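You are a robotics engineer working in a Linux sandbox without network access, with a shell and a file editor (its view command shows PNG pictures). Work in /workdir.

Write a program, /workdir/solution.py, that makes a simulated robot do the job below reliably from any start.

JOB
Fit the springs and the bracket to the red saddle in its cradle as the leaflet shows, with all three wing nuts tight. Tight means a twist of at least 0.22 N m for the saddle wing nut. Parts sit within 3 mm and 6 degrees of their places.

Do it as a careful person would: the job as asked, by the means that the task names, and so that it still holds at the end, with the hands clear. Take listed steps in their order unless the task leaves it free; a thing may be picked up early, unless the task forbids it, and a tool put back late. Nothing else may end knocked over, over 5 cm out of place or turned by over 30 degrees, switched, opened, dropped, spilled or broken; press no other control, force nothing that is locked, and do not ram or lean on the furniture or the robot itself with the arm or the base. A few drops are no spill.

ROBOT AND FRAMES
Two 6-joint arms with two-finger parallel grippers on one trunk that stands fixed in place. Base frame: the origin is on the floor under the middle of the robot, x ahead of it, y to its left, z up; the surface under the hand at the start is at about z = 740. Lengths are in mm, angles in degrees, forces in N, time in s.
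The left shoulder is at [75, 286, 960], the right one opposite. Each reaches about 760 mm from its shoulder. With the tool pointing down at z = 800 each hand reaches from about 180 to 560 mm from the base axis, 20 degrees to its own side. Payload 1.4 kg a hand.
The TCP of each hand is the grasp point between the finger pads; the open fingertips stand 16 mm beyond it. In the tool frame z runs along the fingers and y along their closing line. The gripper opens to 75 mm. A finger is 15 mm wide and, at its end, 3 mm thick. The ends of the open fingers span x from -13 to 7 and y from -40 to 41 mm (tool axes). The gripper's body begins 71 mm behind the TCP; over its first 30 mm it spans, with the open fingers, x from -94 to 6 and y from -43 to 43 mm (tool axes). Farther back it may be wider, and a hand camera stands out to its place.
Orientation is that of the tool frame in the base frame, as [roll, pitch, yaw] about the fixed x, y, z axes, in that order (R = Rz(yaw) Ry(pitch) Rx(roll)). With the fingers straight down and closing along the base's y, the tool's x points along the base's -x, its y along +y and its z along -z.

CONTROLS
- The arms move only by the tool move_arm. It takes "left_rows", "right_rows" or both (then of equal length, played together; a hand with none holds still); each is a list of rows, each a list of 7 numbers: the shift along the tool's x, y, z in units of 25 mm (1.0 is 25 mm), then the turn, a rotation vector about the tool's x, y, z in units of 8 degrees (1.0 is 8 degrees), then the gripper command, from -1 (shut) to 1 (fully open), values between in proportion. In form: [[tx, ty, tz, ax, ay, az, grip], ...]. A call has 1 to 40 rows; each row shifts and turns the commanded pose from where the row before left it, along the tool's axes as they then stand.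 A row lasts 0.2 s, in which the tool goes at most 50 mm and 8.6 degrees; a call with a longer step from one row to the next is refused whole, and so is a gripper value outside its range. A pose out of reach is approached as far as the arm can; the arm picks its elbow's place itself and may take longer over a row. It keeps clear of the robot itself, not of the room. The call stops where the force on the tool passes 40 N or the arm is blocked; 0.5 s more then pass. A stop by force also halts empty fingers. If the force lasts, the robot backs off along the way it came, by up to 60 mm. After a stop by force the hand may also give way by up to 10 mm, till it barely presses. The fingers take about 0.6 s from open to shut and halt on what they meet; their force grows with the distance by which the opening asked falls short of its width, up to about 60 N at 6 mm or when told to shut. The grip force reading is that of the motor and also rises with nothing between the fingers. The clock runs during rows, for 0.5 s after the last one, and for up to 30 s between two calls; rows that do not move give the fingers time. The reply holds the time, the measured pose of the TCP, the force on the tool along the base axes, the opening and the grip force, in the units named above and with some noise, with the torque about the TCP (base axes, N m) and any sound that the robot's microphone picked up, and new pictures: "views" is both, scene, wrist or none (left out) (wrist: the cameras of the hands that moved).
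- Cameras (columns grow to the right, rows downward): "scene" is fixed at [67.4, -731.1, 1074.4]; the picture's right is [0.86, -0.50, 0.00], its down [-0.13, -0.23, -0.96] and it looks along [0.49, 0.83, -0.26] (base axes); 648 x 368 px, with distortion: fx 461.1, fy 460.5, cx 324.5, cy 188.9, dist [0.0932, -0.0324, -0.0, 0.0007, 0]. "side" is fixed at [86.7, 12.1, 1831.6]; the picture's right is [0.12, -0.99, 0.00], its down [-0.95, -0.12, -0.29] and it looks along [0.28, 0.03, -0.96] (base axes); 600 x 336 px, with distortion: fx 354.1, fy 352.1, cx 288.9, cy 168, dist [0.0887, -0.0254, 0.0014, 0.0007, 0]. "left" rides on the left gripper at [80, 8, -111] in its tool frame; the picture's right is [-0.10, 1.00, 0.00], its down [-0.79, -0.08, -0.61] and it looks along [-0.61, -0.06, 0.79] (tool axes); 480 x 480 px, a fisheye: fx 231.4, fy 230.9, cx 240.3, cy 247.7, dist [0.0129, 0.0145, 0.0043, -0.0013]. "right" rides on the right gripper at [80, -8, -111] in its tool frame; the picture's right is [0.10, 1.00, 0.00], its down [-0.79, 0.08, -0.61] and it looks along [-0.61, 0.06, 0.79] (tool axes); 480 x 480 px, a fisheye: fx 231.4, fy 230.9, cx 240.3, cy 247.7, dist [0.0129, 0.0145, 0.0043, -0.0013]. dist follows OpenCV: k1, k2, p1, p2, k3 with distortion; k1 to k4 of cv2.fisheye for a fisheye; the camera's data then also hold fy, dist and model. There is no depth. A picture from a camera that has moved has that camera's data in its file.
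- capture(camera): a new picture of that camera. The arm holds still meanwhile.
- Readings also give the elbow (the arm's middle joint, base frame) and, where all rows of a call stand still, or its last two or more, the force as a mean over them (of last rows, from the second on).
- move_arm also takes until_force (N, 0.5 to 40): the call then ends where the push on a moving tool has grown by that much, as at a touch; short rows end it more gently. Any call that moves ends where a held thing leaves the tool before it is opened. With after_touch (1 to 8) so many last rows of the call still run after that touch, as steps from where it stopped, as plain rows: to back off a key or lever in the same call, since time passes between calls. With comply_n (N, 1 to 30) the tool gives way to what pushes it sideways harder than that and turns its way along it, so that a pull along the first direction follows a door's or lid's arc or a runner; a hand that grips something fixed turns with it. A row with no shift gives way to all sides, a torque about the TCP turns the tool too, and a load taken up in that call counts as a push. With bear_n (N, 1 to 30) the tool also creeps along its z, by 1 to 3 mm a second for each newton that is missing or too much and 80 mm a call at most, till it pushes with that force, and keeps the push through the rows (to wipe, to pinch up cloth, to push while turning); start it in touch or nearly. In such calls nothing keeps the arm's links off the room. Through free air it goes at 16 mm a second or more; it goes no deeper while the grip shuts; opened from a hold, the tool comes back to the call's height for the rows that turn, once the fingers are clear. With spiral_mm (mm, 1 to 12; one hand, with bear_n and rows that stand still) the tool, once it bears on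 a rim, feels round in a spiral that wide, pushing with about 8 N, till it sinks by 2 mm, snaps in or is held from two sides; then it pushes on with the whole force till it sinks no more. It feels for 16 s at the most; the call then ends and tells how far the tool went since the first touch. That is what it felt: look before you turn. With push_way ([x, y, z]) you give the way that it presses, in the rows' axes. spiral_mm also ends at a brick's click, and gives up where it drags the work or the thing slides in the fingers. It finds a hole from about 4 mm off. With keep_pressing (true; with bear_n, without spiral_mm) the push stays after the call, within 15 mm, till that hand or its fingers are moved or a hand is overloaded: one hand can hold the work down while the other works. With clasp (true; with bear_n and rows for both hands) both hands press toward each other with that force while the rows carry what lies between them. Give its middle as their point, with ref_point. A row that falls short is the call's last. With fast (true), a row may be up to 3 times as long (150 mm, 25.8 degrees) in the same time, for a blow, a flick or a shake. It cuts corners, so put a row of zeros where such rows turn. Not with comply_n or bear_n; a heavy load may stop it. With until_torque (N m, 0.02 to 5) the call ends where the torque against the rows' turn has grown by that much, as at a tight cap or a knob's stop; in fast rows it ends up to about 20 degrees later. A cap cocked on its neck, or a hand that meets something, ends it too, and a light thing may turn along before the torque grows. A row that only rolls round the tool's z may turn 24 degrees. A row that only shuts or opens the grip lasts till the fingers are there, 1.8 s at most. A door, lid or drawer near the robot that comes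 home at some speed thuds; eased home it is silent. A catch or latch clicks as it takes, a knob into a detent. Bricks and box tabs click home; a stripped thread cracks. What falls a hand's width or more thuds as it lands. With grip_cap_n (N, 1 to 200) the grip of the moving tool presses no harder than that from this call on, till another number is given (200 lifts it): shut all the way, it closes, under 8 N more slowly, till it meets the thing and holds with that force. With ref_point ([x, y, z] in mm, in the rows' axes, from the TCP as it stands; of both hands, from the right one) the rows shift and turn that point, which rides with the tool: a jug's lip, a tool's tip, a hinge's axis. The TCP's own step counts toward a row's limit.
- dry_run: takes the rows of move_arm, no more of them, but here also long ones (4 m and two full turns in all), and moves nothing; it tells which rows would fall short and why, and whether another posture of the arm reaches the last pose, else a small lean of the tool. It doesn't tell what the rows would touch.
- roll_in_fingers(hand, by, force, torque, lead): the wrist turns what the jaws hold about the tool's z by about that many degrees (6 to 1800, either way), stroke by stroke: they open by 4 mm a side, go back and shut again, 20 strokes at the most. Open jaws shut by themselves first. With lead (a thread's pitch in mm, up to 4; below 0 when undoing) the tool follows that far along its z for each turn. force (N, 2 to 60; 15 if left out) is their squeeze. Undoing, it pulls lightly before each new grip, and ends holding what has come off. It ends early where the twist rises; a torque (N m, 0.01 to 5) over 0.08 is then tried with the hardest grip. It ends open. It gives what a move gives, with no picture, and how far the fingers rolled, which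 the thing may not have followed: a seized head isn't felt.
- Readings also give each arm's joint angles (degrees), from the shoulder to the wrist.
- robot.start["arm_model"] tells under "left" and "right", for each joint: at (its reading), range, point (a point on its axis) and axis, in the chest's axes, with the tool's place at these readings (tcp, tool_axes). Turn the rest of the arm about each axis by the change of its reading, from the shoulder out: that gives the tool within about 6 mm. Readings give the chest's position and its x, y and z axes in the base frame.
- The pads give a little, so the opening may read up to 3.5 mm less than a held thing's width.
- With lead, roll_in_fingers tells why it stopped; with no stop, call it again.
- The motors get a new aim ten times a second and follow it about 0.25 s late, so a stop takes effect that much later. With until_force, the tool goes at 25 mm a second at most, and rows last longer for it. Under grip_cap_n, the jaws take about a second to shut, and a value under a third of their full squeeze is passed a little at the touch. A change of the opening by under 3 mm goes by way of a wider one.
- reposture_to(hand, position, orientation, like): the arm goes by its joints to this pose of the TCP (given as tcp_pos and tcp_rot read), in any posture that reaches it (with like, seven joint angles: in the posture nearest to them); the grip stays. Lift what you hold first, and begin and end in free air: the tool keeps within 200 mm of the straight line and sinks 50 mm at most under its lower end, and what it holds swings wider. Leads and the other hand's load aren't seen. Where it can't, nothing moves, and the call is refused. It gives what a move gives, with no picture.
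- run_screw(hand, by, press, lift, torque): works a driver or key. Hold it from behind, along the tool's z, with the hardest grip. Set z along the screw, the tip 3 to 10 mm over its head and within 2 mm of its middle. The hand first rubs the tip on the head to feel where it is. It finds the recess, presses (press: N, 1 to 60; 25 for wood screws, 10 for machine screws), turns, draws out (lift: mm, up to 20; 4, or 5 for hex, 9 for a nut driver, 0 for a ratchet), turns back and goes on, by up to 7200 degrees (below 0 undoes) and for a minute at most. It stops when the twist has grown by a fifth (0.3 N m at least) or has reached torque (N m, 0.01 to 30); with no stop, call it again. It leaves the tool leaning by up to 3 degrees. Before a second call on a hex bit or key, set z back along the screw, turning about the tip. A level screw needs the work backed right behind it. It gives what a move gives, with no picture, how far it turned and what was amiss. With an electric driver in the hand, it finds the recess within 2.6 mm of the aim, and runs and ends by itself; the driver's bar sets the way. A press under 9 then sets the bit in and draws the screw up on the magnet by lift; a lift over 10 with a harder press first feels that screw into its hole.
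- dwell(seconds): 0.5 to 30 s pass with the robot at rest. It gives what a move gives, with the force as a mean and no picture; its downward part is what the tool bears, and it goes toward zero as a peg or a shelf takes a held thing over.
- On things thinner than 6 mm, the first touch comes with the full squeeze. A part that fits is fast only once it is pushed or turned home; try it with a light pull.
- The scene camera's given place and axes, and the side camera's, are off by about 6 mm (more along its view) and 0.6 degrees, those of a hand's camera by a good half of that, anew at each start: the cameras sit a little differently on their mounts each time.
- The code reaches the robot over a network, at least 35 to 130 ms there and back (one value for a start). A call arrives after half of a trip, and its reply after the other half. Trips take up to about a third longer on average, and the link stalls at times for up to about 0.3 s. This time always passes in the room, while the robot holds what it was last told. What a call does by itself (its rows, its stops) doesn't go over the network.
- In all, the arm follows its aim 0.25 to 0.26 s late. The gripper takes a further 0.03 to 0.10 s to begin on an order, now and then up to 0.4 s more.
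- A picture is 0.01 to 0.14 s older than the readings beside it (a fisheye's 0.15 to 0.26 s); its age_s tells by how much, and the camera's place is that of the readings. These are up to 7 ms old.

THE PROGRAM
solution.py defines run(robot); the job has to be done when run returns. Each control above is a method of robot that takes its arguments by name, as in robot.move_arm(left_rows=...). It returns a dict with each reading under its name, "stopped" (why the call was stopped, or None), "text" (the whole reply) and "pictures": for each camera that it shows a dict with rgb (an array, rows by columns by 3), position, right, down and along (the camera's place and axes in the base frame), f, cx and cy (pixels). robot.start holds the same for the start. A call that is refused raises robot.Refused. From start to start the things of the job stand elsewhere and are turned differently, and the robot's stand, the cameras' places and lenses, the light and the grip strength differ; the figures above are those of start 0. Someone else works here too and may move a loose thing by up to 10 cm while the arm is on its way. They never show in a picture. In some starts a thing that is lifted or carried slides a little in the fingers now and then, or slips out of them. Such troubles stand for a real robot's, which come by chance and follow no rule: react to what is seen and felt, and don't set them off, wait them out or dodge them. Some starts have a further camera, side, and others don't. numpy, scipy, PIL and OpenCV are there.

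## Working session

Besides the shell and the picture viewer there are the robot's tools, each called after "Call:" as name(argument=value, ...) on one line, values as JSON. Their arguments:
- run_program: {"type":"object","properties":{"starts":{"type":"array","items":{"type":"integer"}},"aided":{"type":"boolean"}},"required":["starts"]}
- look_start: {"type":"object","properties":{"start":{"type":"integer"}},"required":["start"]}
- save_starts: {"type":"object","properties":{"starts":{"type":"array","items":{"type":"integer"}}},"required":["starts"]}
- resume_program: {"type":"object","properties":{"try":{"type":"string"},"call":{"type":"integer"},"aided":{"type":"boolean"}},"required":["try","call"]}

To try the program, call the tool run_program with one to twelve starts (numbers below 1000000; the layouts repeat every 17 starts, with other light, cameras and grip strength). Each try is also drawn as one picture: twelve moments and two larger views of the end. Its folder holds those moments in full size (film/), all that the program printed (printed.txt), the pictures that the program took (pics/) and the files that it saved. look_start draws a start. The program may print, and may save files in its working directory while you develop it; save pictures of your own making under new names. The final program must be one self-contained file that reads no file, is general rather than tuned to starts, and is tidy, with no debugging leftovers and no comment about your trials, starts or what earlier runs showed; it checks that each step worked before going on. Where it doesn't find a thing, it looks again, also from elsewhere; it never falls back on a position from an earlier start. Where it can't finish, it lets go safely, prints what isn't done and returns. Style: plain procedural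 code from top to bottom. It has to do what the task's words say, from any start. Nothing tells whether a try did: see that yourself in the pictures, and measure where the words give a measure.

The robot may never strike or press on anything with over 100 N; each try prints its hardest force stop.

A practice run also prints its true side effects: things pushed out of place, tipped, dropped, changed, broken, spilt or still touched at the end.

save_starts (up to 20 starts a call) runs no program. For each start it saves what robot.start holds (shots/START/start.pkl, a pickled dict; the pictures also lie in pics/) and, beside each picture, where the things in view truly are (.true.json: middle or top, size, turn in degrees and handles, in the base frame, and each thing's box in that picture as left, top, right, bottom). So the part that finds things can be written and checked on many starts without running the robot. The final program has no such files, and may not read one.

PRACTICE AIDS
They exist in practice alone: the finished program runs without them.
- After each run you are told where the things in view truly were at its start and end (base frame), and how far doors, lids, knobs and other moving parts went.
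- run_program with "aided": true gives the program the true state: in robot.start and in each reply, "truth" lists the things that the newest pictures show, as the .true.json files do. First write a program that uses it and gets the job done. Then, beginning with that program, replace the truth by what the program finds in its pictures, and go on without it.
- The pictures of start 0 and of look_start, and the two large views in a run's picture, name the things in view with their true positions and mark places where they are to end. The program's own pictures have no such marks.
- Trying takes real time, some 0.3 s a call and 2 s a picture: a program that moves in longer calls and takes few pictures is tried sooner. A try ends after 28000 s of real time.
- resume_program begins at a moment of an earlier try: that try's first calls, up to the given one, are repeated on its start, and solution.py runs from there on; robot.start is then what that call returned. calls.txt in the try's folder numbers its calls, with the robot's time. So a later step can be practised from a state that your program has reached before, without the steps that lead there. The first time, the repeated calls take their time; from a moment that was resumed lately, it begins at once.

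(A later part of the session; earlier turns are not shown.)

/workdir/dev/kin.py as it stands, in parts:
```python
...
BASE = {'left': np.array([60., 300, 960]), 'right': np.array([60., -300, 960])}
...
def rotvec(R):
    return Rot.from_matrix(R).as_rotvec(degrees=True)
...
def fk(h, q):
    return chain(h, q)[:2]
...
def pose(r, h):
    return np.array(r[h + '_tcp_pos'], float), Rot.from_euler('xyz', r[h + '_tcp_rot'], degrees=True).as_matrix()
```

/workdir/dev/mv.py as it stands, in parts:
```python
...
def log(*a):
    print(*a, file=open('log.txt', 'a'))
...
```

Call:
run_program(starts=[17,18,19,20,22,24,25,26,27,29], aided=true)

```text
start 17: the program ran to its end; ended at 160 s after 108 calls; force stops 0; side effects: none; picture: runs/004_start17/film.png
truly, at the start (base frame, mm): rubber pad middle [303.0, 40.0, 746.0], turned 40.0 degrees; saddle washer middle [409.0, -56.0, 758.0], turned -77.0 degrees; rubber pad middle [646.0, -154.0, 753.0], turned -20.0 degrees; saddle washer middle [460.0, -151.0, 750.0], turned -75.0 degrees; rubber pad middle [346.0, -79.0, 755.0], turned 120.0 degrees; saddle washer middle [410.0, -165.0, 750.0], turned -98.0 degrees; coil spring middle [426.0, -252.0, 760.0], turned -111.0 degrees; spring cup middle [474.0, -70.0, 754.0], turned 108.0 degrees; coil spring middle [739.0, -126.0, 760.0], turned 38.0 degrees; spring cup middle [708.0, -221.0, 745.0], turned -104.0 degrees; nose spacer middle [502.0, -207.0, 771.0], turned 9.0 degrees; saddle bracket middle [487.0, 528.0, 777.0], turned -97.0 degrees; saddle wing nut middle [541.0, -117.0, 760.0], turned -103.0 degrees; saddle wing nut middle [358.0, -162.0, 760.0], turned 64.0 degrees; saddle wing nut middle [328.0, -288.0, 751.0], turned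 -126.0 degrees; pedal block middle [445.0, -335.0, 776.0], turned -80.0 degrees
truly, at the end (base frame, mm): rubber pad middle [303.0, 40.0, 746.0], turned 40.0 degrees; saddle washer middle [409.0, -56.0, 758.0], turned -77.0 degrees; rubber pad middle [646.0, -154.0, 753.0], turned -20.0 degrees; saddle washer middle [460.0, -151.0, 750.0], turned -75.0 degrees; rubber pad middle [346.0, -79.0, 755.0], turned 120.0 degrees; saddle washer middle [410.0, -165.0, 750.0], turned -98.0 degrees; coil spring middle [426.0, -252.0, 760.0], turned -111.0 degrees; spring cup middle [474.0, -70.0, 754.0], turned 108.0 degrees; coil spring middle [739.0, -126.0, 760.0], turned 38.0 degrees; spring cup middle [708.0, -221.0, 745.0], turned -104.0 degrees; nose spacer middle [502.0, -207.0, 771.0], turned 9.0 degrees; saddle bracket middle [487.0, 528.0, 777.0], turned -97.0 degrees; saddle wing nut middle [541.0, -117.0, 760.0], turned -103.0 degrees; saddle wing nut middle [358.0, -162.0, 760.0], turned 64.0 degrees; saddle wing nut middle [328.0, -288.0, 751.0], turned -126.0 degrees; knurled nut middle [490.0, -467.0, 874.0], turned -90.0 degrees

start 18: the program ran to its end; ended at 160 s after 108 calls; force stops 0; side effects: none; picture: runs/004_start18/film.png
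truly, at the start (base frame, mm): rubber pad middle [357.0, -148.0, 751.0], turned 176.0 degrees; saddle washer middle [420.0, -111.0, 750.0], turned -80.0 degrees; rubber pad middle [365.0, -13.0, 746.0], turned -18.0 degrees; saddle washer middle [524.0, -209.0, 750.0], turned -62.0 degrees; rubber pad middle [381.0, 94.0, 746.0], turned 12.0 degrees; saddle washer middle [570.0, -147.0, 750.0], turned -110.0 degrees; coil spring middle [751.0, -185.0, 760.0], turned 8.0 degrees; spring cup middle [565.0, -336.0, 745.0], turned 69.0 degrees; coil spring middle [517.0, -115.0, 769.0], turned -151.0 degrees; spring cup middle [508.0, -313.0, 745.0], turned -119.0 degrees; nose spacer middle [503.0, -64.0, 759.0], turned 175.0 degrees; saddle bracket middle [444.0, 466.0, 777.0], turned -95.0 degrees; saddle wing nut middle [360.0, -98.0, 755.0], turned -163.0 degrees; saddle wing nut middle [758.0, -137.0, 751.0], turned -175.0 degrees; saddle wing nut middle [521.0, -257.0, 760.0], turned -153.0 degrees; pedal block middle [495.0, -385.0, 776.0], turned -80.0 degrees
truly, at the end (base frame, mm): rubber pad middle [357.0, -148.0, 751.0], turned 176.0 degrees; saddle washer middle [420.0, -111.0, 750.0], turned -80.0 degrees; rubber pad middle [365.0, -13.0, 746.0], turned -18.0 degrees; saddle washer middle [524.0, -209.0, 750.0], turned -62.0 degrees; rubber pad middle [381.0, 94.0, 746.0], turned 12.0 degrees; saddle washer middle [570.0, -147.0, 750.0], turned -110.0 degrees; coil spring middle [751.0, -185.0, 760.0], turned 8.0 degrees; spring cup middle [565.0, -336.0, 745.0], turned 69.0 degrees; coil spring middle [517.0, -115.0, 769.0], turned -151.0 degrees; spring cup middle [508.0, -313.0, 745.0], turned -119.0 degrees; nose spacer middle [503.0, -64.0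, 759.0], turned 175.0 degrees; saddle bracket middle [444.0, 466.0, 777.0], turned -95.0 degrees; saddle wing nut middle [360.0, -98.0, 755.0], turned -163.0 degrees; saddle wing nut middle [758.0, -137.0, 751.0], turned -175.0 degrees; saddle wing nut middle [521.0, -257.0, 760.0], turned -153.0 degrees; pedal block middle [495.0, -385.0, 776.0], turned -80.0 degrees

start 19: the program ran to its end; ended at 170 s after 108 calls; force stops 0; side effects: none; picture: runs/004_start19/film.png
truly, at the start (base frame, mm): rubber pad middle [368.0, 187.0, 746.0], turned -93.0 degrees; saddle washer middle [548.0, -202.0, 750.0], turned -91.0 degrees; rubber pad middle [592.0, -157.0, 755.0], turned -7.0 degrees; saddle washer middle [504.0, -214.0, 750.0], turned -110.0 degrees; rubber pad middle [553.0, -270.0, 755.0], turned 0.0 degrees; saddle washer middle [495.0, -284.0, 750.0], turned -99.0 degrees; coil spring middle [536.0, -123.0, 769.0], turned -23.0 degrees; spring cup middle [362.0, -83.0, 745.0], turned -46.0 degrees; coil spring middle [482.0, -377.0, 760.0], turned 62.0 degrees; spring cup middle [565.0, -325.0, 746.0], turned -72.0 degrees; nose spacer middle [737.0, -270.0, 762.0], turned -144.0 degrees; saddle bracket middle [578.0, 414.0, 777.0], turned -174.0 degrees; saddle wing nut middle [394.0, -372.0, 751.0], turned 109.0 degrees; saddle wing nut middle [367.0, -334.0, 747.0], turned 152.0 degrees; saddle wing nut middle [344.0, -216.0, 751.0], turned -64.0 degrees; red saddle middle [515.0, 89.0, 789.0], turned -90.0 degrees
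truly, at the end (base frame, mm): rubber pad middle [368.0, 187.0, 746.0], turned -93.0 degrees; saddle washer middle [548.0, -202.0, 750.0], turned -91.0 degrees; rubber pad middle [592.0, -157.0, 755.0], turned -7.0 degrees; saddle washer middle [504.0, -214.0, 750.0], turned -110.0 degrees; rubber pad middle [553.0, -270.0, 755.0], turned 0.0 degrees; saddle washer middle [495.0, -284.0, 750.0], turned -99.0 degrees; coil spring middle [536.0, -123.0, 769.0], turned -23.0 degrees; spring cup middle [362.0, -83.0, 745.0], turned -46.0 degrees; coil spring middle [482.0, -377.0, 760.0], turned 62.0 degrees; spring cup middle [565.0, -325.0, 746.0], turned -72.0 degrees; nose spacer middle [737.0, -270.0, 762.0], turned -144.0 degrees; saddle bracket middle [578.0, 414.0, 777.0], turned -174.0 degrees; saddle wing nut middle [394.0, -372.0, 751.0], turned 109.0 degrees; saddle wing nut middle [367.0, -334.0, 747.0], turned 152.0 degrees; saddle wing nut middle [344.0, -216.0, 751.0], turned -64.0 degrees; pedal block middle [495.0, -435.0, 776.0], turned -80.0 degrees

start 20: the program ran to its end; ended at 166 s after 108 calls; force stops 0; side effects: none; picture: runs/004_start20/film.png
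truly, at the start (base frame, mm): rubber pad middle [442.0, -5.0, 746.0], turned -18.0 degrees; saddle washer middle [425.0, -60.0, 756.0], turned -119.0 degrees; rubber pad middle [486.0, -103.0, 755.0], turned 134.0 degrees; saddle washer middle [351.0, -77.0, 750.0], turned -78.0 degrees; rubber pad middle [645.0, -144.0, 753.0], turned -70.0 degrees; saddle washer middle [427.0, -169.0, 754.0], turned -104.0 degrees; coil spring middle [572.0, -210.0, 769.0], turned 46.0 degrees; spring cup middle [501.0, -290.0, 745.0], turned 69.0 degrees; coil spring middle [288.0, -241.0, 754.0], turned 134.0 degrees; spring cup middle [687.0, -57.0, 745.0], turned -60.0 degrees; nose spacer middle [413.0, -262.0, 762.0], turned 94.0 degrees; saddle bracket middle [464.0, 495.0, 777.0], turned -5.0 degrees; saddle wing nut middle [554.0, -100.0, 760.0], turned -146.0 degrees; saddle wing nut middle [325.0, -133.0, 760.0], turned -28.0 degrees; saddle wing nut middle [378.0, 1.0, 749.0], turned 8.0 degrees; pedal block middle [445.0, -335.0, 776.0], turned -80.0 degrees
truly, at the end (base frame, mm): rubber pad middle [442.0, -5.0, 746.0], turned -18.0 degrees; saddle washer middle [425.0, -60.0, 756.0], turned -119.0 degrees; rubber pad middle [486.0, -103.0, 755.0], turned 134.0 degrees; saddle washer middle [351.0, -77.0, 750.0], turned -78.0 degrees; rubber pad middle [645.0, -144.0, 753.0], turned -70.0 degrees; saddle washer middle [427.0, -169.0, 754.0], turned -104.0 degrees; coil spring middle [572.0, -210.0, 769.0], turned 46.0 degrees; spring cup middle [501.0, -290.0, 745.0], turned 69.0 degrees; coil spring middle [288.0, -241.0, 754.0], turned 134.0 degrees; spring cup middle [687.0, -57.0, 745.0], turned -60.0 degrees; nose spacer middle [413.0, -262.0, 762.0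], turned 94.0 degrees; saddle bracket middle [464.0, 495.0, 777.0], turned -5.0 degrees; saddle wing nut middle [554.0, -100.0, 760.0], turned -146.0 degrees; saddle wing nut middle [325.0, -133.0, 760.0], turned -28.0 degrees; saddle wing nut middle [378.0, 1.0, 749.0], turned 8.0 degrees; knurled nut middle [490.0, -467.0, 874.0], turned -90.0 degrees

start 22: the program ran to its end; ended at 181 s after 108 calls; force stops 0; side effects: none; picture: runs/004_start22/film.png
truly, at the start (base frame, mm): rubber pad middle [313.0, 19.0, 746.0], turned 34.0 degrees; saddle washer middle [469.0, -57.0, 750.0], turned -82.0 degrees; rubber pad middle [365.0, -79.0, 755.0], turned -175.0 degrees; saddle washer middle [413.0, -121.0, 758.0], turned -97.0 degrees; rubber pad middle [618.0, -244.0, 746.0], turned 133.0 degrees; saddle washer middle [357.0, -128.0, 750.0], turned -94.0 degrees; coil spring middle [535.0, 3.0, 762.0], turned -10.0 degrees; spring cup middle [475.0, -155.0, 754.0], turned -108.0 degrees; coil spring middle [465.0, -102.0, 769.0], turned 98.0 degrees; spring cup middle [528.0, -81.0, 754.0], turned 171.0 degrees; nose spacer middle [510.0, -211.0, 771.0], turned 73.0 degrees; saddle bracket middle [413.0, 486.0, 777.0], turned -35.0 degrees; saddle wing nut middle [580.0, -87.0, 760.0], turned -95.0 degrees; saddle wing nut middle [312.0, 107.0, 751.0], turned -71.0 degrees; saddle wing nut middle [697.0, -158.0, 751.0], turned 108.0 degrees; red saddle middle [465.0, 189.0, 789.0], turned -90.0 degrees
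truly, at the end (base frame, mm): rubber pad middle [313.0, 19.0, 746.0], turned 34.0 degrees; saddle washer middle [469.0, -57.0, 750.0], turned -82.0 degrees; rubber pad middle [365.0, -79.0, 755.0], turned -175.0 degrees; saddle washer middle [413.0, -121.0, 758.0], turned -97.0 degrees; rubber pad middle [618.0, -244.0, 746.0], turned 133.0 degrees; saddle washer middle [357.0, -128.0, 750.0], turned -94.0 degrees; coil spring middle [535.0, 3.0, 762.0], turned -10.0 degrees; spring cup middle [475.0, -155.0, 754.0], turned -108.0 degrees; coil spring middle [465.0, -102.0, 769.0], turned 98.0 degrees; spring cup middle [528.0, -81.0, 754.0], turned 171.0 degrees; nose spacer middle [510.0, -211.0, 771.0], turned 73.0 degrees; saddle bracket middle [413.0, 486.0, 777.0], turned -35.0 degrees; saddle wing nut middle [580.0, -87.0, 760.0], turned -95.0 degrees; saddle wing nut middle [312.0, 107.0, 751.0], turned -71.0 degrees; saddle wing nut middle [697.0, -158.0, 751.0], turned 108.0 degrees; knurled nut middle [490.0, -467.0, 874.0], turned -90.0 degrees

start 24: the program ran to its end; ended at 163 s after 108 calls; force stops 0; side effects: none; picture: runs/004_start24/film.png
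truly, at the start (base frame, mm): rubber pad middle [642.0, -152.0, 746.0], turned 84.0 degrees; saddle washer middle [343.0, -22.0, 750.0], turned -83.0 degrees; rubber pad middle [429.0, 12.0, 755.0], turned -13.0 degrees; saddle washer middle [323.0, -82.0, 750.0], turned -90.0 degrees; rubber pad middle [550.0, -188.0, 746.0], turned -17.0 degrees; saddle washer middle [363.0, -116.0, 750.0], turned -82.0 degrees; coil spring middle [635.0, -62.0, 754.0], turned 90.0 degrees; spring cup middle [451.0, -55.0, 754.0], turned -6.0 degrees; coil spring middle [479.0, -204.0, 760.0], turned 165.0 degrees; spring cup middle [277.0, 123.0, 745.0], turned -57.0 degrees; nose spacer middle [682.0, -22.0, 762.0], turned 117.0 degrees; saddle bracket middle [400.0, 553.0, 777.0], turned 18.0 degrees; saddle wing nut middle [274.0, -58.0, 760.0], turned -105.0 degrees; saddle wing nut middle [526.0, -43.0, 760.0], turned -106.0 degrees; saddle wing nut middle [433.0, -108.0, 760.0], turned -27.0 degrees; pedal block middle [395.0, -285.0, 776.0], turned -80.0 degrees
truly, at the end (base frame, mm): rubber pad middle [642.0, -152.0, 746.0], turned 84.0 degrees; saddle washer middle [343.0, -22.0, 750.0], turned -83.0 degrees; rubber pad middle [429.0, 12.0, 755.0], turned -13.0 degrees; saddle washer middle [323.0, -82.0, 750.0], turned -90.0 degrees; rubber pad middle [550.0, -188.0, 746.0], turned -17.0 degrees; saddle washer middle [363.0, -116.0, 750.0], turned -82.0 degrees; coil spring middle [635.0, -62.0, 754.0], turned 90.0 degrees; spring cup middle [451.0, -55.0, 754.0], turned -6.0 degrees; coil spring middle [479.0, -204.0, 760.0], turned 165.0 degrees; spring cup middle [277.0, 123.0, 745.0], turned -57.0 degrees; nose spacer middle [682.0, -22.0, 762.0], turned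 117.0 degrees; saddle bracket middle [400.0, 553.0, 777.0], turned 18.0 degrees; saddle wing nut middle [274.0, -58.0, 760.0], turned -105.0 degrees; saddle wing nut middle [526.0, -43.0, 760.0], turned -106.0 degrees; saddle wing nut middle [433.0, -108.0, 760.0], turned -27.0 degrees; knurled nut middle [440.0, -417.0, 874.0], turned -90.0 degrees

start 25: the program ran to its end; ended at 170 s after 108 calls; force stops 0; side effects: none; picture: runs/004_start25/film.png
truly, at the start (base frame, mm): rubber pad middle [315.0, 12.0, 746.0], turned 152.0 degrees; saddle washer middle [377.0, -70.0, 750.0], turned -89.0 degrees; rubber pad middle [553.0, -78.0, 755.0], turned -7.0 degrees; saddle washer middle [500.0, -157.0, 750.0], turned -101.0 degrees; rubber pad middle [738.0, -82.0, 746.0], turned 145.0 degrees; saddle washer middle [367.0, -154.0, 750.0], turned -85.0 degrees; coil spring middle [697.0, -225.0, 760.0], turned -106.0 degrees; spring cup middle [312.0, 167.0, 745.0], turned 8.0 degrees; coil spring middle [366.0, -295.0, 760.0], turned -166.0 degrees; spring cup middle [479.0, -106.0, 754.0], turned 128.0 degrees; nose spacer middle [634.0, -62.0, 771.0], turned 117.0 degrees; saddle bracket middle [596.0, 503.0, 777.0], turned 2.0 degrees; saddle wing nut middle [295.0, -227.0, 747.0], turned 124.0 degrees; saddle wing nut middle [473.0, -283.0, 751.0], turned -177.0 degrees; saddle wing nut middle [573.0, -155.0, 760.0], turned -86.0 degrees; knurled nut middle [490.0, -467.0, 874.0], turned -90.0 degrees
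truly, at the end (base frame, mm): rubber pad middle [315.0, 12.0, 746.0], turned 152.0 degrees; saddle washer middle [377.0, -70.0, 750.0], turned -89.0 degrees; rubber pad middle [553.0, -78.0, 755.0], turned -7.0 degrees; saddle washer middle [500.0, -157.0, 750.0], turned -101.0 degrees; rubber pad middle [738.0, -82.0, 746.0], turned 145.0 degrees; saddle washer middle [367.0, -154.0, 750.0], turned -85.0 degrees; coil spring middle [697.0, -225.0, 760.0], turned -106.0 degrees; spring cup middle [312.0, 167.0, 745.0], turned 8.0 degrees; coil spring middle [366.0, -295.0, 760.0], turned -166.0 degrees; spring cup middle [479.0, -106.0, 754.0], turned 128.0 degrees; nose spacer middle [634.0, -62.0, 771.0], turned 117.0 degrees; saddle bracket middle [596.0, 503.0, 777.0], turned 2.0 degrees; saddle wing nut middle [295.0, -227.0, 747.0], turned 124.0 degrees; saddle wing nut middle [473.0, -283.0, 751.0], turned -177.0 degrees; saddle wing nut middle [573.0, -155.0, 760.0], turned -86.0 degrees; knurled nut middle [490.0, -467.0, 874.0], turned -90.0 degrees

start 26: the program ran to its end; ended at 161 s after 108 calls; force stops 0; side effects: none; picture: runs/004_start26/film.png
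truly, at the start (base frame, mm): rubber pad middle [583.0, -232.0, 755.0], turned -91.0 degrees; saddle washer middle [468.0, -148.0, 750.0], turned -77.0 degrees; rubber pad middle [585.0, -159.0, 755.0], turned 170.0 degrees; saddle washer middle [367.0, -114.0, 750.0], turned -109.0 degrees; rubber pad middle [475.0, -250.0, 755.0], turned -57.0 degrees; saddle washer middle [531.0, -198.0, 750.0], turned -110.0 degrees; coil spring middle [469.0, -193.0, 769.0], turned 84.0 degrees; spring cup middle [536.0, -65.0, 749.0], turned -149.0 degrees; coil spring middle [528.0, -148.0, 769.0], turned -168.0 degrees; spring cup middle [346.0, -335.0, 745.0], turned 59.0 degrees; nose spacer middle [303.0, -230.0, 762.0], turned -73.0 degrees; saddle bracket middle [471.0, 446.0, 777.0], turned 68.0 degrees; saddle wing nut middle [326.0, 104.0, 751.0], turned 4.0 degrees; saddle wing nut middle [717.0, -145.0, 751.0], turned 154.0 degrees; saddle wing nut middle [309.0, 44.0, 751.0], turned -131.0 degrees; pedal block middle [445.0, -385.0, 776.0], turned -80.0 degrees
truly, at the end (base frame, mm): rubber pad middle [583.0, -232.0, 755.0], turned -91.0 degrees; saddle washer middle [468.0, -148.0, 750.0], turned -77.0 degrees; rubber pad middle [585.0, -159.0, 755.0], turned 170.0 degrees; saddle washer middle [367.0, -114.0, 750.0], turned -109.0 degrees; rubber pad middle [475.0, -250.0, 755.0], turned -57.0 degrees; saddle washer middle [531.0, -198.0, 750.0], turned -110.0 degrees; coil spring middle [469.0, -193.0, 769.0], turned 84.0 degrees; spring cup middle [536.0, -65.0, 749.0], turned -149.0 degrees; coil spring middle [528.0, -148.0, 769.0], turned -168.0 degrees; spring cup middle [346.0, -335.0, 745.0], turned 59.0 degrees; nose spacer middle [303.0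, -230.0, 762.0], turned -73.0 degrees; saddle bracket middle [471.0, 446.0, 777.0], turned 68.0 degrees; saddle wing nut middle [326.0, 104.0, 751.0], turned 4.0 degrees; saddle wing nut middle [717.0, -145.0, 751.0], turned 154.0 degrees; saddle wing nut middle [309.0, 44.0, 751.0], turned -131.0 degrees; pedal block middle [445.0, -385.0, 776.0], turned -80.0 degrees

start 27: the program ran to its end; ended at 167 s after 108 calls; force stops 0; side effects: none; picture: runs/004_start27/film.png
truly, at the start (base frame, mm): rubber pad middle [364.0, -16.0, 755.0], turned -17.0 degrees; saddle washer middle [270.0, -42.0, 750.0], turned -82.0 degrees; rubber pad middle [269.0, -220.0, 746.0], turned -2.0 degrees; saddle washer middle [385.0, -102.0, 750.0], turned -105.0 degrees; rubber pad middle [215.0, -34.0, 753.0], turned 170.0 degrees; saddle washer middle [292.0, -128.0, 754.0], turned -103.0 degrees; coil spring middle [543.0, -197.0, 760.0], turned 118.0 degrees; spring cup middle [209.0, 260.0, 745.0], turned 115.0 degrees; coil spring middle [628.0, -16.0, 760.0], turned -154.0 degrees; spring cup middle [455.0, -67.0, 754.0], turned 21.0 degrees; nose spacer middle [458.0, -207.0, 762.0], turned 45.0 degrees; saddle bracket middle [400.0, 598.0, 777.0], turned -175.0 degrees; saddle wing nut middle [229.0, 87.0, 751.0], turned -59.0 degrees; saddle wing nut middle [392.0, -222.0, 751.0], turned -103.0 degrees; saddle wing nut middle [438.0, -10.0, 760.0], turned -146.0 degrees; red saddle middle [365.0, 239.0, 789.0], turned -90.0 degrees
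truly, at the end (base frame, mm): rubber pad middle [364.0, -16.0, 755.0], turned -17.0 degrees; saddle washer middle [270.0, -42.0, 750.0], turned -82.0 degrees; rubber pad middle [269.0, -220.0, 746.0], turned -2.0 degrees; saddle washer middle [385.0, -102.0, 750.0], turned -105.0 degrees; rubber pad middle [215.0, -34.0, 753.0], turned 170.0 degrees; saddle washer middle [292.0, -128.0, 754.0], turned -103.0 degrees; coil spring middle [543.0, -197.0, 760.0], turned 118.0 degrees; spring cup middle [209.0, 260.0, 745.0], turned 115.0 degrees; coil spring middle [628.0, -16.0, 760.0], turned -154.0 degrees; spring cup middle [455.0, -67.0, 754.0], turned 21.0 degrees; nose spacer middle [458.0, -207.0, 762.0], turned 45.0 degrees; saddle bracket middle [400.0, 598.0, 777.0], turned -175.0 degrees; saddle wing nut middle [229.0, 87.0, 751.0], turned -59.0 degrees; saddle wing nut middle [392.0, -222.0, 751.0], turned -103.0 degrees; saddle wing nut middle [438.0, -10.0, 760.0], turned -146.0 degrees; knurled nut middle [390.0, -417.0, 874.0], turned -90.0 degrees

start 29: the program ran to its end; ended at 170 s after 108 calls; force stops 0; side effects: none; picture: runs/004_start29/film.png
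truly, at the start (base frame, mm): rubber pad middle [789.0, -252.0, 746.0], turned 135.0 degrees; saddle washer middle [459.0, -221.0, 750.0], turned -86.0 degrees; rubber pad middle [637.0, -261.0, 755.0], turned 137.0 degrees; saddle washer middle [514.0, -317.0, 750.0], turned -61.0 degrees; rubber pad middle [392.0, -430.0, 746.0], turned -55.0 degrees; saddle washer middle [411.0, -317.0, 750.0], turned -60.0 degrees; coil spring middle [782.0, -323.0, 760.0], turned -144.0 degrees; spring cup middle [374.0, -138.0, 745.0], turned 28.0 degrees; coil spring middle [562.0, -260.0, 769.0], turned 100.0 degrees; spring cup middle [622.0, -320.0, 754.0], turned 70.0 degrees; nose spacer middle [413.0, -231.0, 771.0], turned 77.0 degrees; saddle bracket middle [461.0, 347.0, 777.0], turned -117.0 degrees; saddle wing nut middle [465.0, -434.0, 751.0], turned -46.0 degrees; saddle wing nut middle [382.0, -26.0, 751.0], turned -104.0 degrees; saddle wing nut middle [580.0, -406.0, 751.0], turned -167.0 degrees; pedal block middle [495.0, -485.0, 776.0], turned -80.0 degrees
truly, at the end (base frame, mm): rubber pad middle [789.0, -252.0, 746.0], turned 135.0 degrees; saddle washer middle [459.0, -221.0, 750.0], turned -86.0 degrees; rubber pad middle [637.0, -261.0, 755.0], turned 137.0 degrees; saddle washer middle [514.0, -317.0, 750.0], turned -61.0 degrees; rubber pad middle [392.0, -430.0, 746.0], turned -55.0 degrees; saddle washer middle [411.0, -317.0, 750.0], turned -60.0 degrees; coil spring middle [782.0, -323.0, 760.0], turned -144.0 degrees; spring cup middle [374.0, -138.0, 745.0], turned 28.0 degrees; coil spring middle [562.0, -260.0, 769.0], turned 100.0 degrees; spring cup middle [622.0, -320.0, 754.0], turned 70.0 degrees; nose spacer middle [413.0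, -231.0, 771.0], turned 77.0 degrees; saddle bracket middle [461.0, 347.0, 777.0], turned -117.0 degrees; saddle wing nut middle [465.0, -434.0, 751.0], turned -46.0 degrees; saddle wing nut middle [382.0, -26.0, 751.0], turned -104.0 degrees; saddle wing nut middle [580.0, -406.0, 751.0], turned -167.0 degrees; linch pin middle [450.0, 515.0, 772.0], turned -90.0 degrees
```

```bash
cd /workdir; ls runs; cut -c1-170 runs/004_start17/log.txt | head -12; df -h . | tail -1
```

```text
002_start0
003_start0
003_start1
003_start2
004_start17
004_start18
004_start19
004_start20
004_start22
004_start24
004_start25
004_start26
004_start27
004_start29
 l [380. 150. 950.] err [ 0.2 -1.6  4.5] dq [-0.04 -0.38 -0.52  0.37  0.28 -0.42] F [-1.1, 1.0, 0.6] w 75.0  2.0
 l [487.39 228.7  938.22] err [-0.99  0.    2.48] dq [-0.09 -0.44  0.18  0.1  -0.09  0.33] F [-2.1, 0.6, 0.3] w 75.0  4.1
 l [372.35 396.13 940.18] err [-0.05 -0.23 -0.78] dq [-0.28  0.43 -0.4   0.41 -0.46 -0.39] F [0.8, 0.0, 0.1] w 75.0  7.8
 l [351.05 552.59 907.7 ] err [-1.75 -5.09 -1.  ] dq [-0.28 -0.53  0.68  0.39  0.23  0.38] F [-0.8, -1.2, -0.5] w 75.0  12.2
 l [348.01 155.41 958.56] err [-1.11  0.19  2.04] dq [ 0.14 -0.4   0.06  0.15  0.52  0.67] F [0.0, -0.7, 0.2] w 75.0  15.9
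 l [455.43 189.22 935.98] err [-0.43 -3.12  6.12] dq [-0.28 -0.5  -0.63  0.68  0.22 -0.61] F [-0.3, -0.6, 1.2] w 75.0  17.6
 l [372.46 121.57 928.24] err [ 1.84  1.03 -2.74] dq [ 0.2   0.64 -0.23 -0.08 -0.29 -0.44] F [-0.1, -0.4, -0.1] w 75.0  19.6
 l [315.25 198.36 958.8 ] err [ 0.05 -2.06  0.2 ] dq [-0.05  0.48 -0.47  0.31  0.51 -0.24] F [0.9, -0.6, 0.2] w 75.0  21.6
 l [324.63 508.87 943.35] err [-1.43 -0.47 -0.95] dq [-0.08 -0.09  0.23  0.04 -0.43 -0.25] F [-1.7, -1.7, -1.4] w 75.0  24.2
 l [492.48 327.81 895.78] err [-1.58 -0.11  3.12] dq [ 0.16 -0.64  0.42  0.08  0.43  0.25] F [1.4, 0.2, 0.0] w 75.0  27.5
 l [380.59 260.78 899.91] err [ 1.31  1.82 -0.81] dq [ 0.23  0.52 -0.44  0.19 -0.33 -0.35] F [1.3, -1.0, 0.6] w 75.0  30.0
 l [427.6  471.38 903.76] err [-1.9  -0.48  0.94] dq [-0.08 -0.56  0.54 -0.12 -0.39 -0.2 ] F [0.0, -0.6, -0.1] w 75.0  32.0
/dev/vda        252G  2.1G   80G   3% /
```

```bash
cd /workdir
cat > dev/cam.py <<'E'
def axes(pic): return np.array([pic['right'],pic['down'],pic['along']]).T
def proj_cam(pic,X):
    r=np.hypot(X[...,0],X[...,1])+1e-9;t=np.arctan2(r,X[...,2]);k=pic['dist'];t2=t*t
    s=t*(1+t2*(k[0]+t2*(k[1]+t2*(k[2]+t2*k[3]))))/r
    return np.stack([pic['cx']+pic['f']*s*X[...,0],pic['cy']+pic['fy']*s*X[...,1]],-1)
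def rays(pic,uv):
    x=(uv[...,0]-pic['cx'])/pic['f'];y=(uv[...,1]-pic['cy'])/pic['fy'];d=np.hypot(x,y)+1e-9;t=d.copy();k=pic['dist']
    for _ in range(8):
        t2=t*t;t=d/(1+t2*(k[0]+t2*(k[1]+t2*(k[2]+t2*k[3]))))
    return np.stack([np.sin(t)*x/d,np.sin(t)*y/d,np.cos(t)],-1)
E
python3 - <<'E'
import sys;sys.path.insert(0,'dev')
exec(open('dev/kin.py').read());exec(open('dev/cam.py').read())
np.set_printoptions(precision=3)
for s in (17,18,19):
  L=pickle.load(open(f'runs/004_start{s}/log.pkl','rb'))
  for h in BASE:
    T=[];RR=[]
    for e in L:
        if e['hand']!=h: continue
        p,R=pose(e['read'],h);c=e['pic'];T.append(R.T@(c['position']-p));RR.append(rotvec(R.T@axes(c)))
    print(s,h,np.mean(T,0),np.std(T,0),np.mean(RR,0),np.std(RR,0))
ims=[]
for s,ii in ((17,(2,5,30,33)),(22,(2,5,30,33))):
  L=pickle.load(open(f'runs/004_start{s}/log.pkl','rb'))
  for i in ii:
    c=L[i]['pic'];x,y=np.meshgrid(c['position'][0]+np.arange(330,-120,-1.),c['position'][1]+np.arange(225,-225,-1.),indexing='ij')
    uv=proj_cam(c,(np.stack([x,y,x*0+745],-1)-c['position'])@axes(c)).astype(np.float32)
    ims.append(cv2.remap(c['rgb'],uv,None,cv2.INTER_CUBIC)[...,::-1])
cv2.imwrite('tmp/a.png',np.vstack([np.hstack(ims[:4]),np.hstack(ims[4:])]))
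E
```

```text
17 left [  80.282    8.599 -110.915] [0.589 0.349 0.299] [-28.419 -31.382  91.72 ] [0.045 0.044 0.029]
17 right [  80.93    -7.659 -110.588] [0.262 0.39  0.24 ] [-30.525 -27.712  81.055] [0.043 0.041 0.038]
18 left [  80.602    8.424 -111.076] [0.339 0.318 0.24 ] [-28.426 -31.355  91.78 ] [0.038 0.032 0.037]
18 right [  80.867   -8.062 -110.679] [0.2   0.332 0.183] [-30.55 -27.69  81.13] [0.039 0.032 0.029]
19 left [  80.962    7.908 -111.221] [0.368 0.566 0.201] [-28.474 -31.333  91.844] [0.065 0.076 0.036]
19 right [  80.74    -8.291 -110.494] [0.442 0.233 0.24 ] [-30.627 -27.692  81.176] [0.051 0.077 0.032]
```

View /workdir/tmp/a.png

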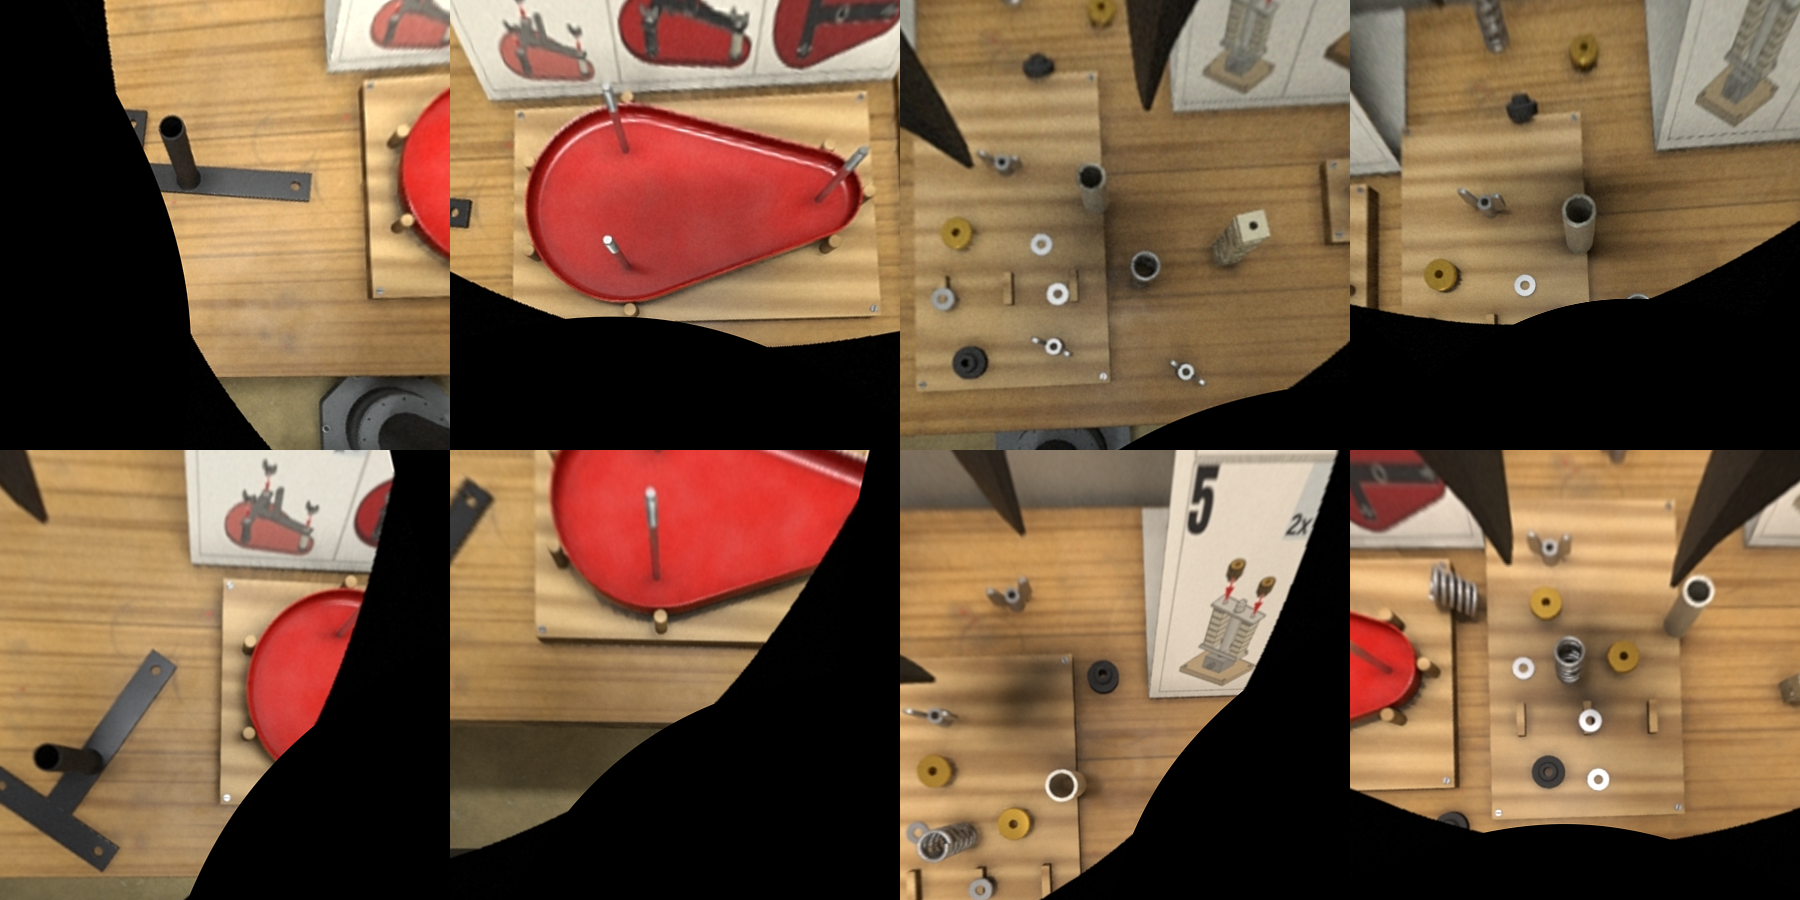

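```bash
cd /workdir; cat > dev/sfm.py <<'E'
import sys
exec(open('dev/kin.py').read());exec(open('dev/cam.py').read())
import scipy.sparse as sp, scipy.sparse.linalg as spl
sift=cv2.SIFT_create(contrastThreshold=0.02)
def gripper_mask(L,h):
    a=np.array([e['pic']['rgb'].astype(float).mean(2) for e in L if e['hand']==h])
    m=(np.percentile(a,90,axis=0)<75);m[330:,90:390]=1
    yy,xx=np.mgrid[:480,:480];m|=np.hypot(xx-240,yy-247)>255
    m[:3]=m[-3:]=1;m[:,:3]=m[:,-3:]=1
    return cv2.dilate(m.astype(np.uint8),np.ones((13,13)))==0
def feats(c,mask):
    o=c['position'];k=1.0
    x,y=np.meshgrid(o[0]+np.arange(400,-150,-k),o[1]+np.arange(350,-350,-k),indexing='ij')
    uv=proj_cam(c,(np.stack([x,y,x*0+750],-1)-o)@axes(c)).astype(np.float32)
    im=cv2.remap(c['rgb'],uv,None,cv2.INTER_CUBIC);m=cv2.remap(mask.astype(np.uint8),uv,None,cv2.INTER_NEAREST)
    g=(im[...,1]*.4+im[...,2]*.6).astype(np.uint8)
    kp=sift.detect(g,m);seen=set();K=[]
    for p in kp:
        if p.pt in seen or p.size>16: continue
        seen.add(p.pt);p.angle=0;K.append(p)
    K,d=sift.compute(g,K)
    if not K: return np.zeros((0,3)),np.zeros((0,128)),np.zeros((0,2))
    pt=np.array([p.pt for p in K]);X=np.c_[o[0]+400-pt[:,1]*k,o[1]+350-pt[:,0]*k,pt[:,0]*0+750]
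    r=(X-o)@axes(c);d=np.sqrt(d/d.sum(1,keepdims=True))
    return r/np.linalg.norm(r,axis=1,keepdims=True),d,X[:,:2]
def skew(v):
    z=v[...,0]*0
    return np.stack([np.stack([z,-v[...,2],v[...,1]],-1),np.stack([v[...,2],z,-v[...,0]],-1),np.stack([-v[...,1],v[...,0],z],-1)],-2)
def tri(o,d):
    A=np.eye(3)-d[...,:,None]*d[...,None,:]
    return np.linalg.solve(A.sum(-3)+np.diag([1e-6,1e-6,1e-4]),(np.einsum('...ij,...j->...i',A,o).sum(-2)+[0,0,750e-4])[...,None])[...,0]
def ba(O,R,O0,R0,X,ci,pi,ray,its,scale):
    b1=np.cross(ray,[0,1.,0.01]);b1/=np.linalg.norm(b1,axis=1,keepdims=True);B=np.stack([b1,np.cross(ray,b1)],1)*231
    n=len(O);N=len(ci)
    for it in range(its):
        v=X[pi]-O[ci];dist=np.linalg.norm(v,axis=1);BR=B@R[ci].transpose(0,2,1)/dist[:,None,None]
        res=np.einsum('nij,nj->ni',BR,v);e=np.linalg.norm(res,axis=1);sc=scale[min(it,len(scale)-1)]
        w=1/np.sqrt(1+(e/sc)**2)/max(.4,sc/2)
        BR=BR-res[:,:,None]*v[:,None,:]/dist[:,None,None]**2
        Jb=np.concatenate([-BR,BR@skew(v),BR],2)*w[:,None,None]
        cols=np.c_[ci[:,None]*6+np.arange(6),6*n+pi[:,None]*3+np.arange(3)]
        Jm=sp.csr_matrix((Jb.ravel(),(np.repeat(np.arange(2*N),9),np.repeat(cols,2,0).ravel())),shape=(2*N,6*n+3*len(X)))
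        pw=np.r_[np.tile([1/15**2]*3+[1/.06**2]*3,n),np.tile([1e-5,1e-5,1e-5],len(X))]
        pr=np.r_[np.c_[O-O0,Rot.from_matrix(R@R0.transpose(0,2,1)).as_rotvec()].ravel(),(X*0).ravel()]
        H=(Jm.T@Jm+sp.diags(pw)).tocsr();g=-(Jm.T@(res*w[:,None]).ravel()+pw*pr)
        C=H[6*n:,6*n:].tobsr((3,3));Ci=sp.bsr_matrix((np.linalg.inv(C.data),C.indices,C.indptr));W=H[:6*n,6*n:]
        Sm=(H[:6*n,:6*n]-W@Ci@W.T).toarray();dc=np.linalg.solve(Sm,g[:6*n]-W@(Ci@g[6*n:]));dx=Ci@(g[6*n:]-W.T@dc)
        dc=dc.reshape(n,6);O=O+dc[:,:3];R=Rot.from_rotvec(dc[:,3:]).as_matrix()@R;X=X+np.clip(dx.reshape(-1,3),-60,60)
    return O,R,X,e,Sm-np.diag(pw[:6*n])
if __name__=='__main__':
  for s in sys.argv[1:]:
    L=pickle.load(open(f'runs/004_start{s}/log.pkl','rb'));M={h:gripper_mask(L,h) for h in BASE}
    F=[feats(e['pic'],M[e['hand']]) for e in L]
    O0=np.array([e['pic']['position'] for e in L]);R0=np.array([Rot.from_matrix(axes(e['pic'])).as_matrix() for e in L]);O=O0;R=R0
    P=[]
    for i in range(len(L)):
        for j in range(i):
            if len(F[i][0])<3 or len(F[j][0])<3: continue
            D=np.sqrt(np.maximum(2-2*F[i][1]@F[j][1].T,0))+(np.linalg.norm(F[i][2][:,None]-F[j][2],axis=2)>80)
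            b=D.argmin(1);s2=np.sort(D,1);ok=(D.argmin(0)[b]==np.arange(len(b)))&(s2[:,0]<.42)&(s2[:,0]<.75*s2[:,1])
            P+=[(i,a,j,b[a]) for a in np.nonzero(ok)[0]]
    P=np.array(P);ray=np.array([[F[i][0][a],F[j][0][b]] for i,a,j,b in P]);ci=P[:,[0,2]]
    X=np.c_[np.array([(F[i][2][a]+F[j][2][b])/2 for i,a,j,b in P]),np.full(len(P),750.)]
    O,R,X,e,_=ba(O,R,O0,R0,X,ci.ravel(),np.repeat(np.arange(len(P)),2),ray.reshape(-1,3),14,[10,10,6,4,3,2,1.5,1,1,.6])
    ok=e.reshape(-1,2).max(1)<.6
    from scipy.sparse.csgraph import connected_components
    off=np.r_[0,np.cumsum([len(f[0]) for f in F])];Q=P[ok]
    _,lab=connected_components(sp.coo_matrix((np.ones(len(Q)),(off[Q[:,0]]+Q[:,1],off[Q[:,2]]+Q[:,3])),shape=(off[-1],)*2),directed=False)
    cam=np.repeat(np.arange(len(L)),np.diff(off));rr=np.vstack([f[0] for f in F]);cnt=np.bincount(lab);keep=cnt[lab]>=3
    u,pi=np.unique(lab[keep],return_inverse=True);ci=cam[keep];ray=rr[keep]
    X=np.array([tri(O[ci[pi==k]],np.einsum('nij,nj->ni',R[ci[pi==k]],ray[pi==k])) for k in range(len(u))])
    O,R,X,e,H=ba(O,R,O0,R0,X,ci,pi,ray,12,[2,1,.6,.4])
    print(s,'feat',off[-1]/len(L),'pairs',len(P),ok.mean(),'tracks',len(X),'obs/pic',len(ci)/len(L),'med e',np.median(e))
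    pickle.dump(dict(O=O,R=R,X=X,H=H,n=np.bincount(ci[e<1],minlength=len(L))),open(f'tmp/sfm{s}.pkl','wb'))
E
time python3 dev/sfm.py 17 18 19 20 22 24 25 26 27 29
python3 - <<'E'
exec(open('dev/kin.py').read());exec(open('dev/cam.py').read())
np.set_printoptions(precision=3)
for s in (17,18):
  L=pickle.load(open(f'runs/004_start{s}/log.pkl','rb'))
  for h in BASE:
    T=[];U=[];V=[]
    for e in L:
        if e['hand']!=h: continue
        a=np.array(e['read'][h+'_joint angles'])[[0,1,3,4,5,6]];a[4]-=90
        if h=='left': a[[0,4,5]]*=-1
        p,R=fk(h,a);c=e['pic'];T.append(R.T@(c['position']-p));U.append(pose(e['read'],h)[0]-p);V.append(rotvec(R.T@axes(c)))
    print(s,h,np.mean(T,0),np.std(T,0),np.mean(U,0),np.std(U,0),np.std(V,0))
E
```

```text
17 feat 732.4528301886793 pairs 33571 0.7760269280033362 tracks 2197 obs/pic 260.35849056603774 med e 0.3336460487288847
18 feat 427.0566037735849 pairs 23619 0.8095600999195562 tracks 1451 obs/pic 171.54716981132074 med e 0.2927774322108774
19 feat 506.6981132075472 pairs 29503 0.8105616377995458 tracks 1709 obs/pic 215.96226415094338 med e 0.33515760094913766
20 feat 467.2641509433962 pairs 22150 0.7718735891647855 tracks 1356 obs/pic 163.83018867924528 med e 0.35536753570571666
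22 feat 443.3207547169811 pairs 25153 0.8071403013557031 tracks 1514 obs/pic 185.35849056603774 med e 0.3259761989067541
24 feat 645.2641509433962 pairs 32552 0.8014868518063406 tracks 2112 obs/pic 255.28301886792454 med e 0.31784740225131813
25 feat 520.6792452830189 pairs 26375 0.7890805687203791 tracks 1664 obs/pic 192.77358490566039 med e 0.3205766989199228
26 feat 456.45283018867923 pairs 23888 0.7764567983924984 tracks 1521 obs/pic 178.88679245283018 med e 0.3361487966938648
27 feat 690.0943396226415 pairs 33786 0.7798792399218611 tracks 2059 obs/pic 246.50943396226415 med e 0.34086461814054836
29 feat 311.3207547169811 pairs 13653 0.7693547205742328 tracks 987 obs/pic 104.45283018867924 med e 0.30963394264124083
17 left [  80.266    8.544 -110.914] [0.58  0.465 0.311] [-0.059 -0.    -0.004] [0.256 0.24  0.264] [0.056 0.065 0.043]
17 right [  80.885   -7.678 -110.627] [0.328 0.402 0.269] [-0.038 -0.034  0.076] [0.197 0.248 0.322] [0.047 0.066 0.037]
18 left [  80.601    8.427 -111.079] [0.393 0.324 0.246] [-0.04  -0.004 -0.013] [0.217 0.289 0.248] [0.055 0.056 0.039]
18 right [  80.892   -8.043 -110.75 ] [0.185 0.339 0.199] [-0.03   0.012  0.07 ] [0.148 0.243 0.284] [0.045 0.04  0.039]
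real	4m44.116s
user	7m25.332s
sys	0m10.333s
```

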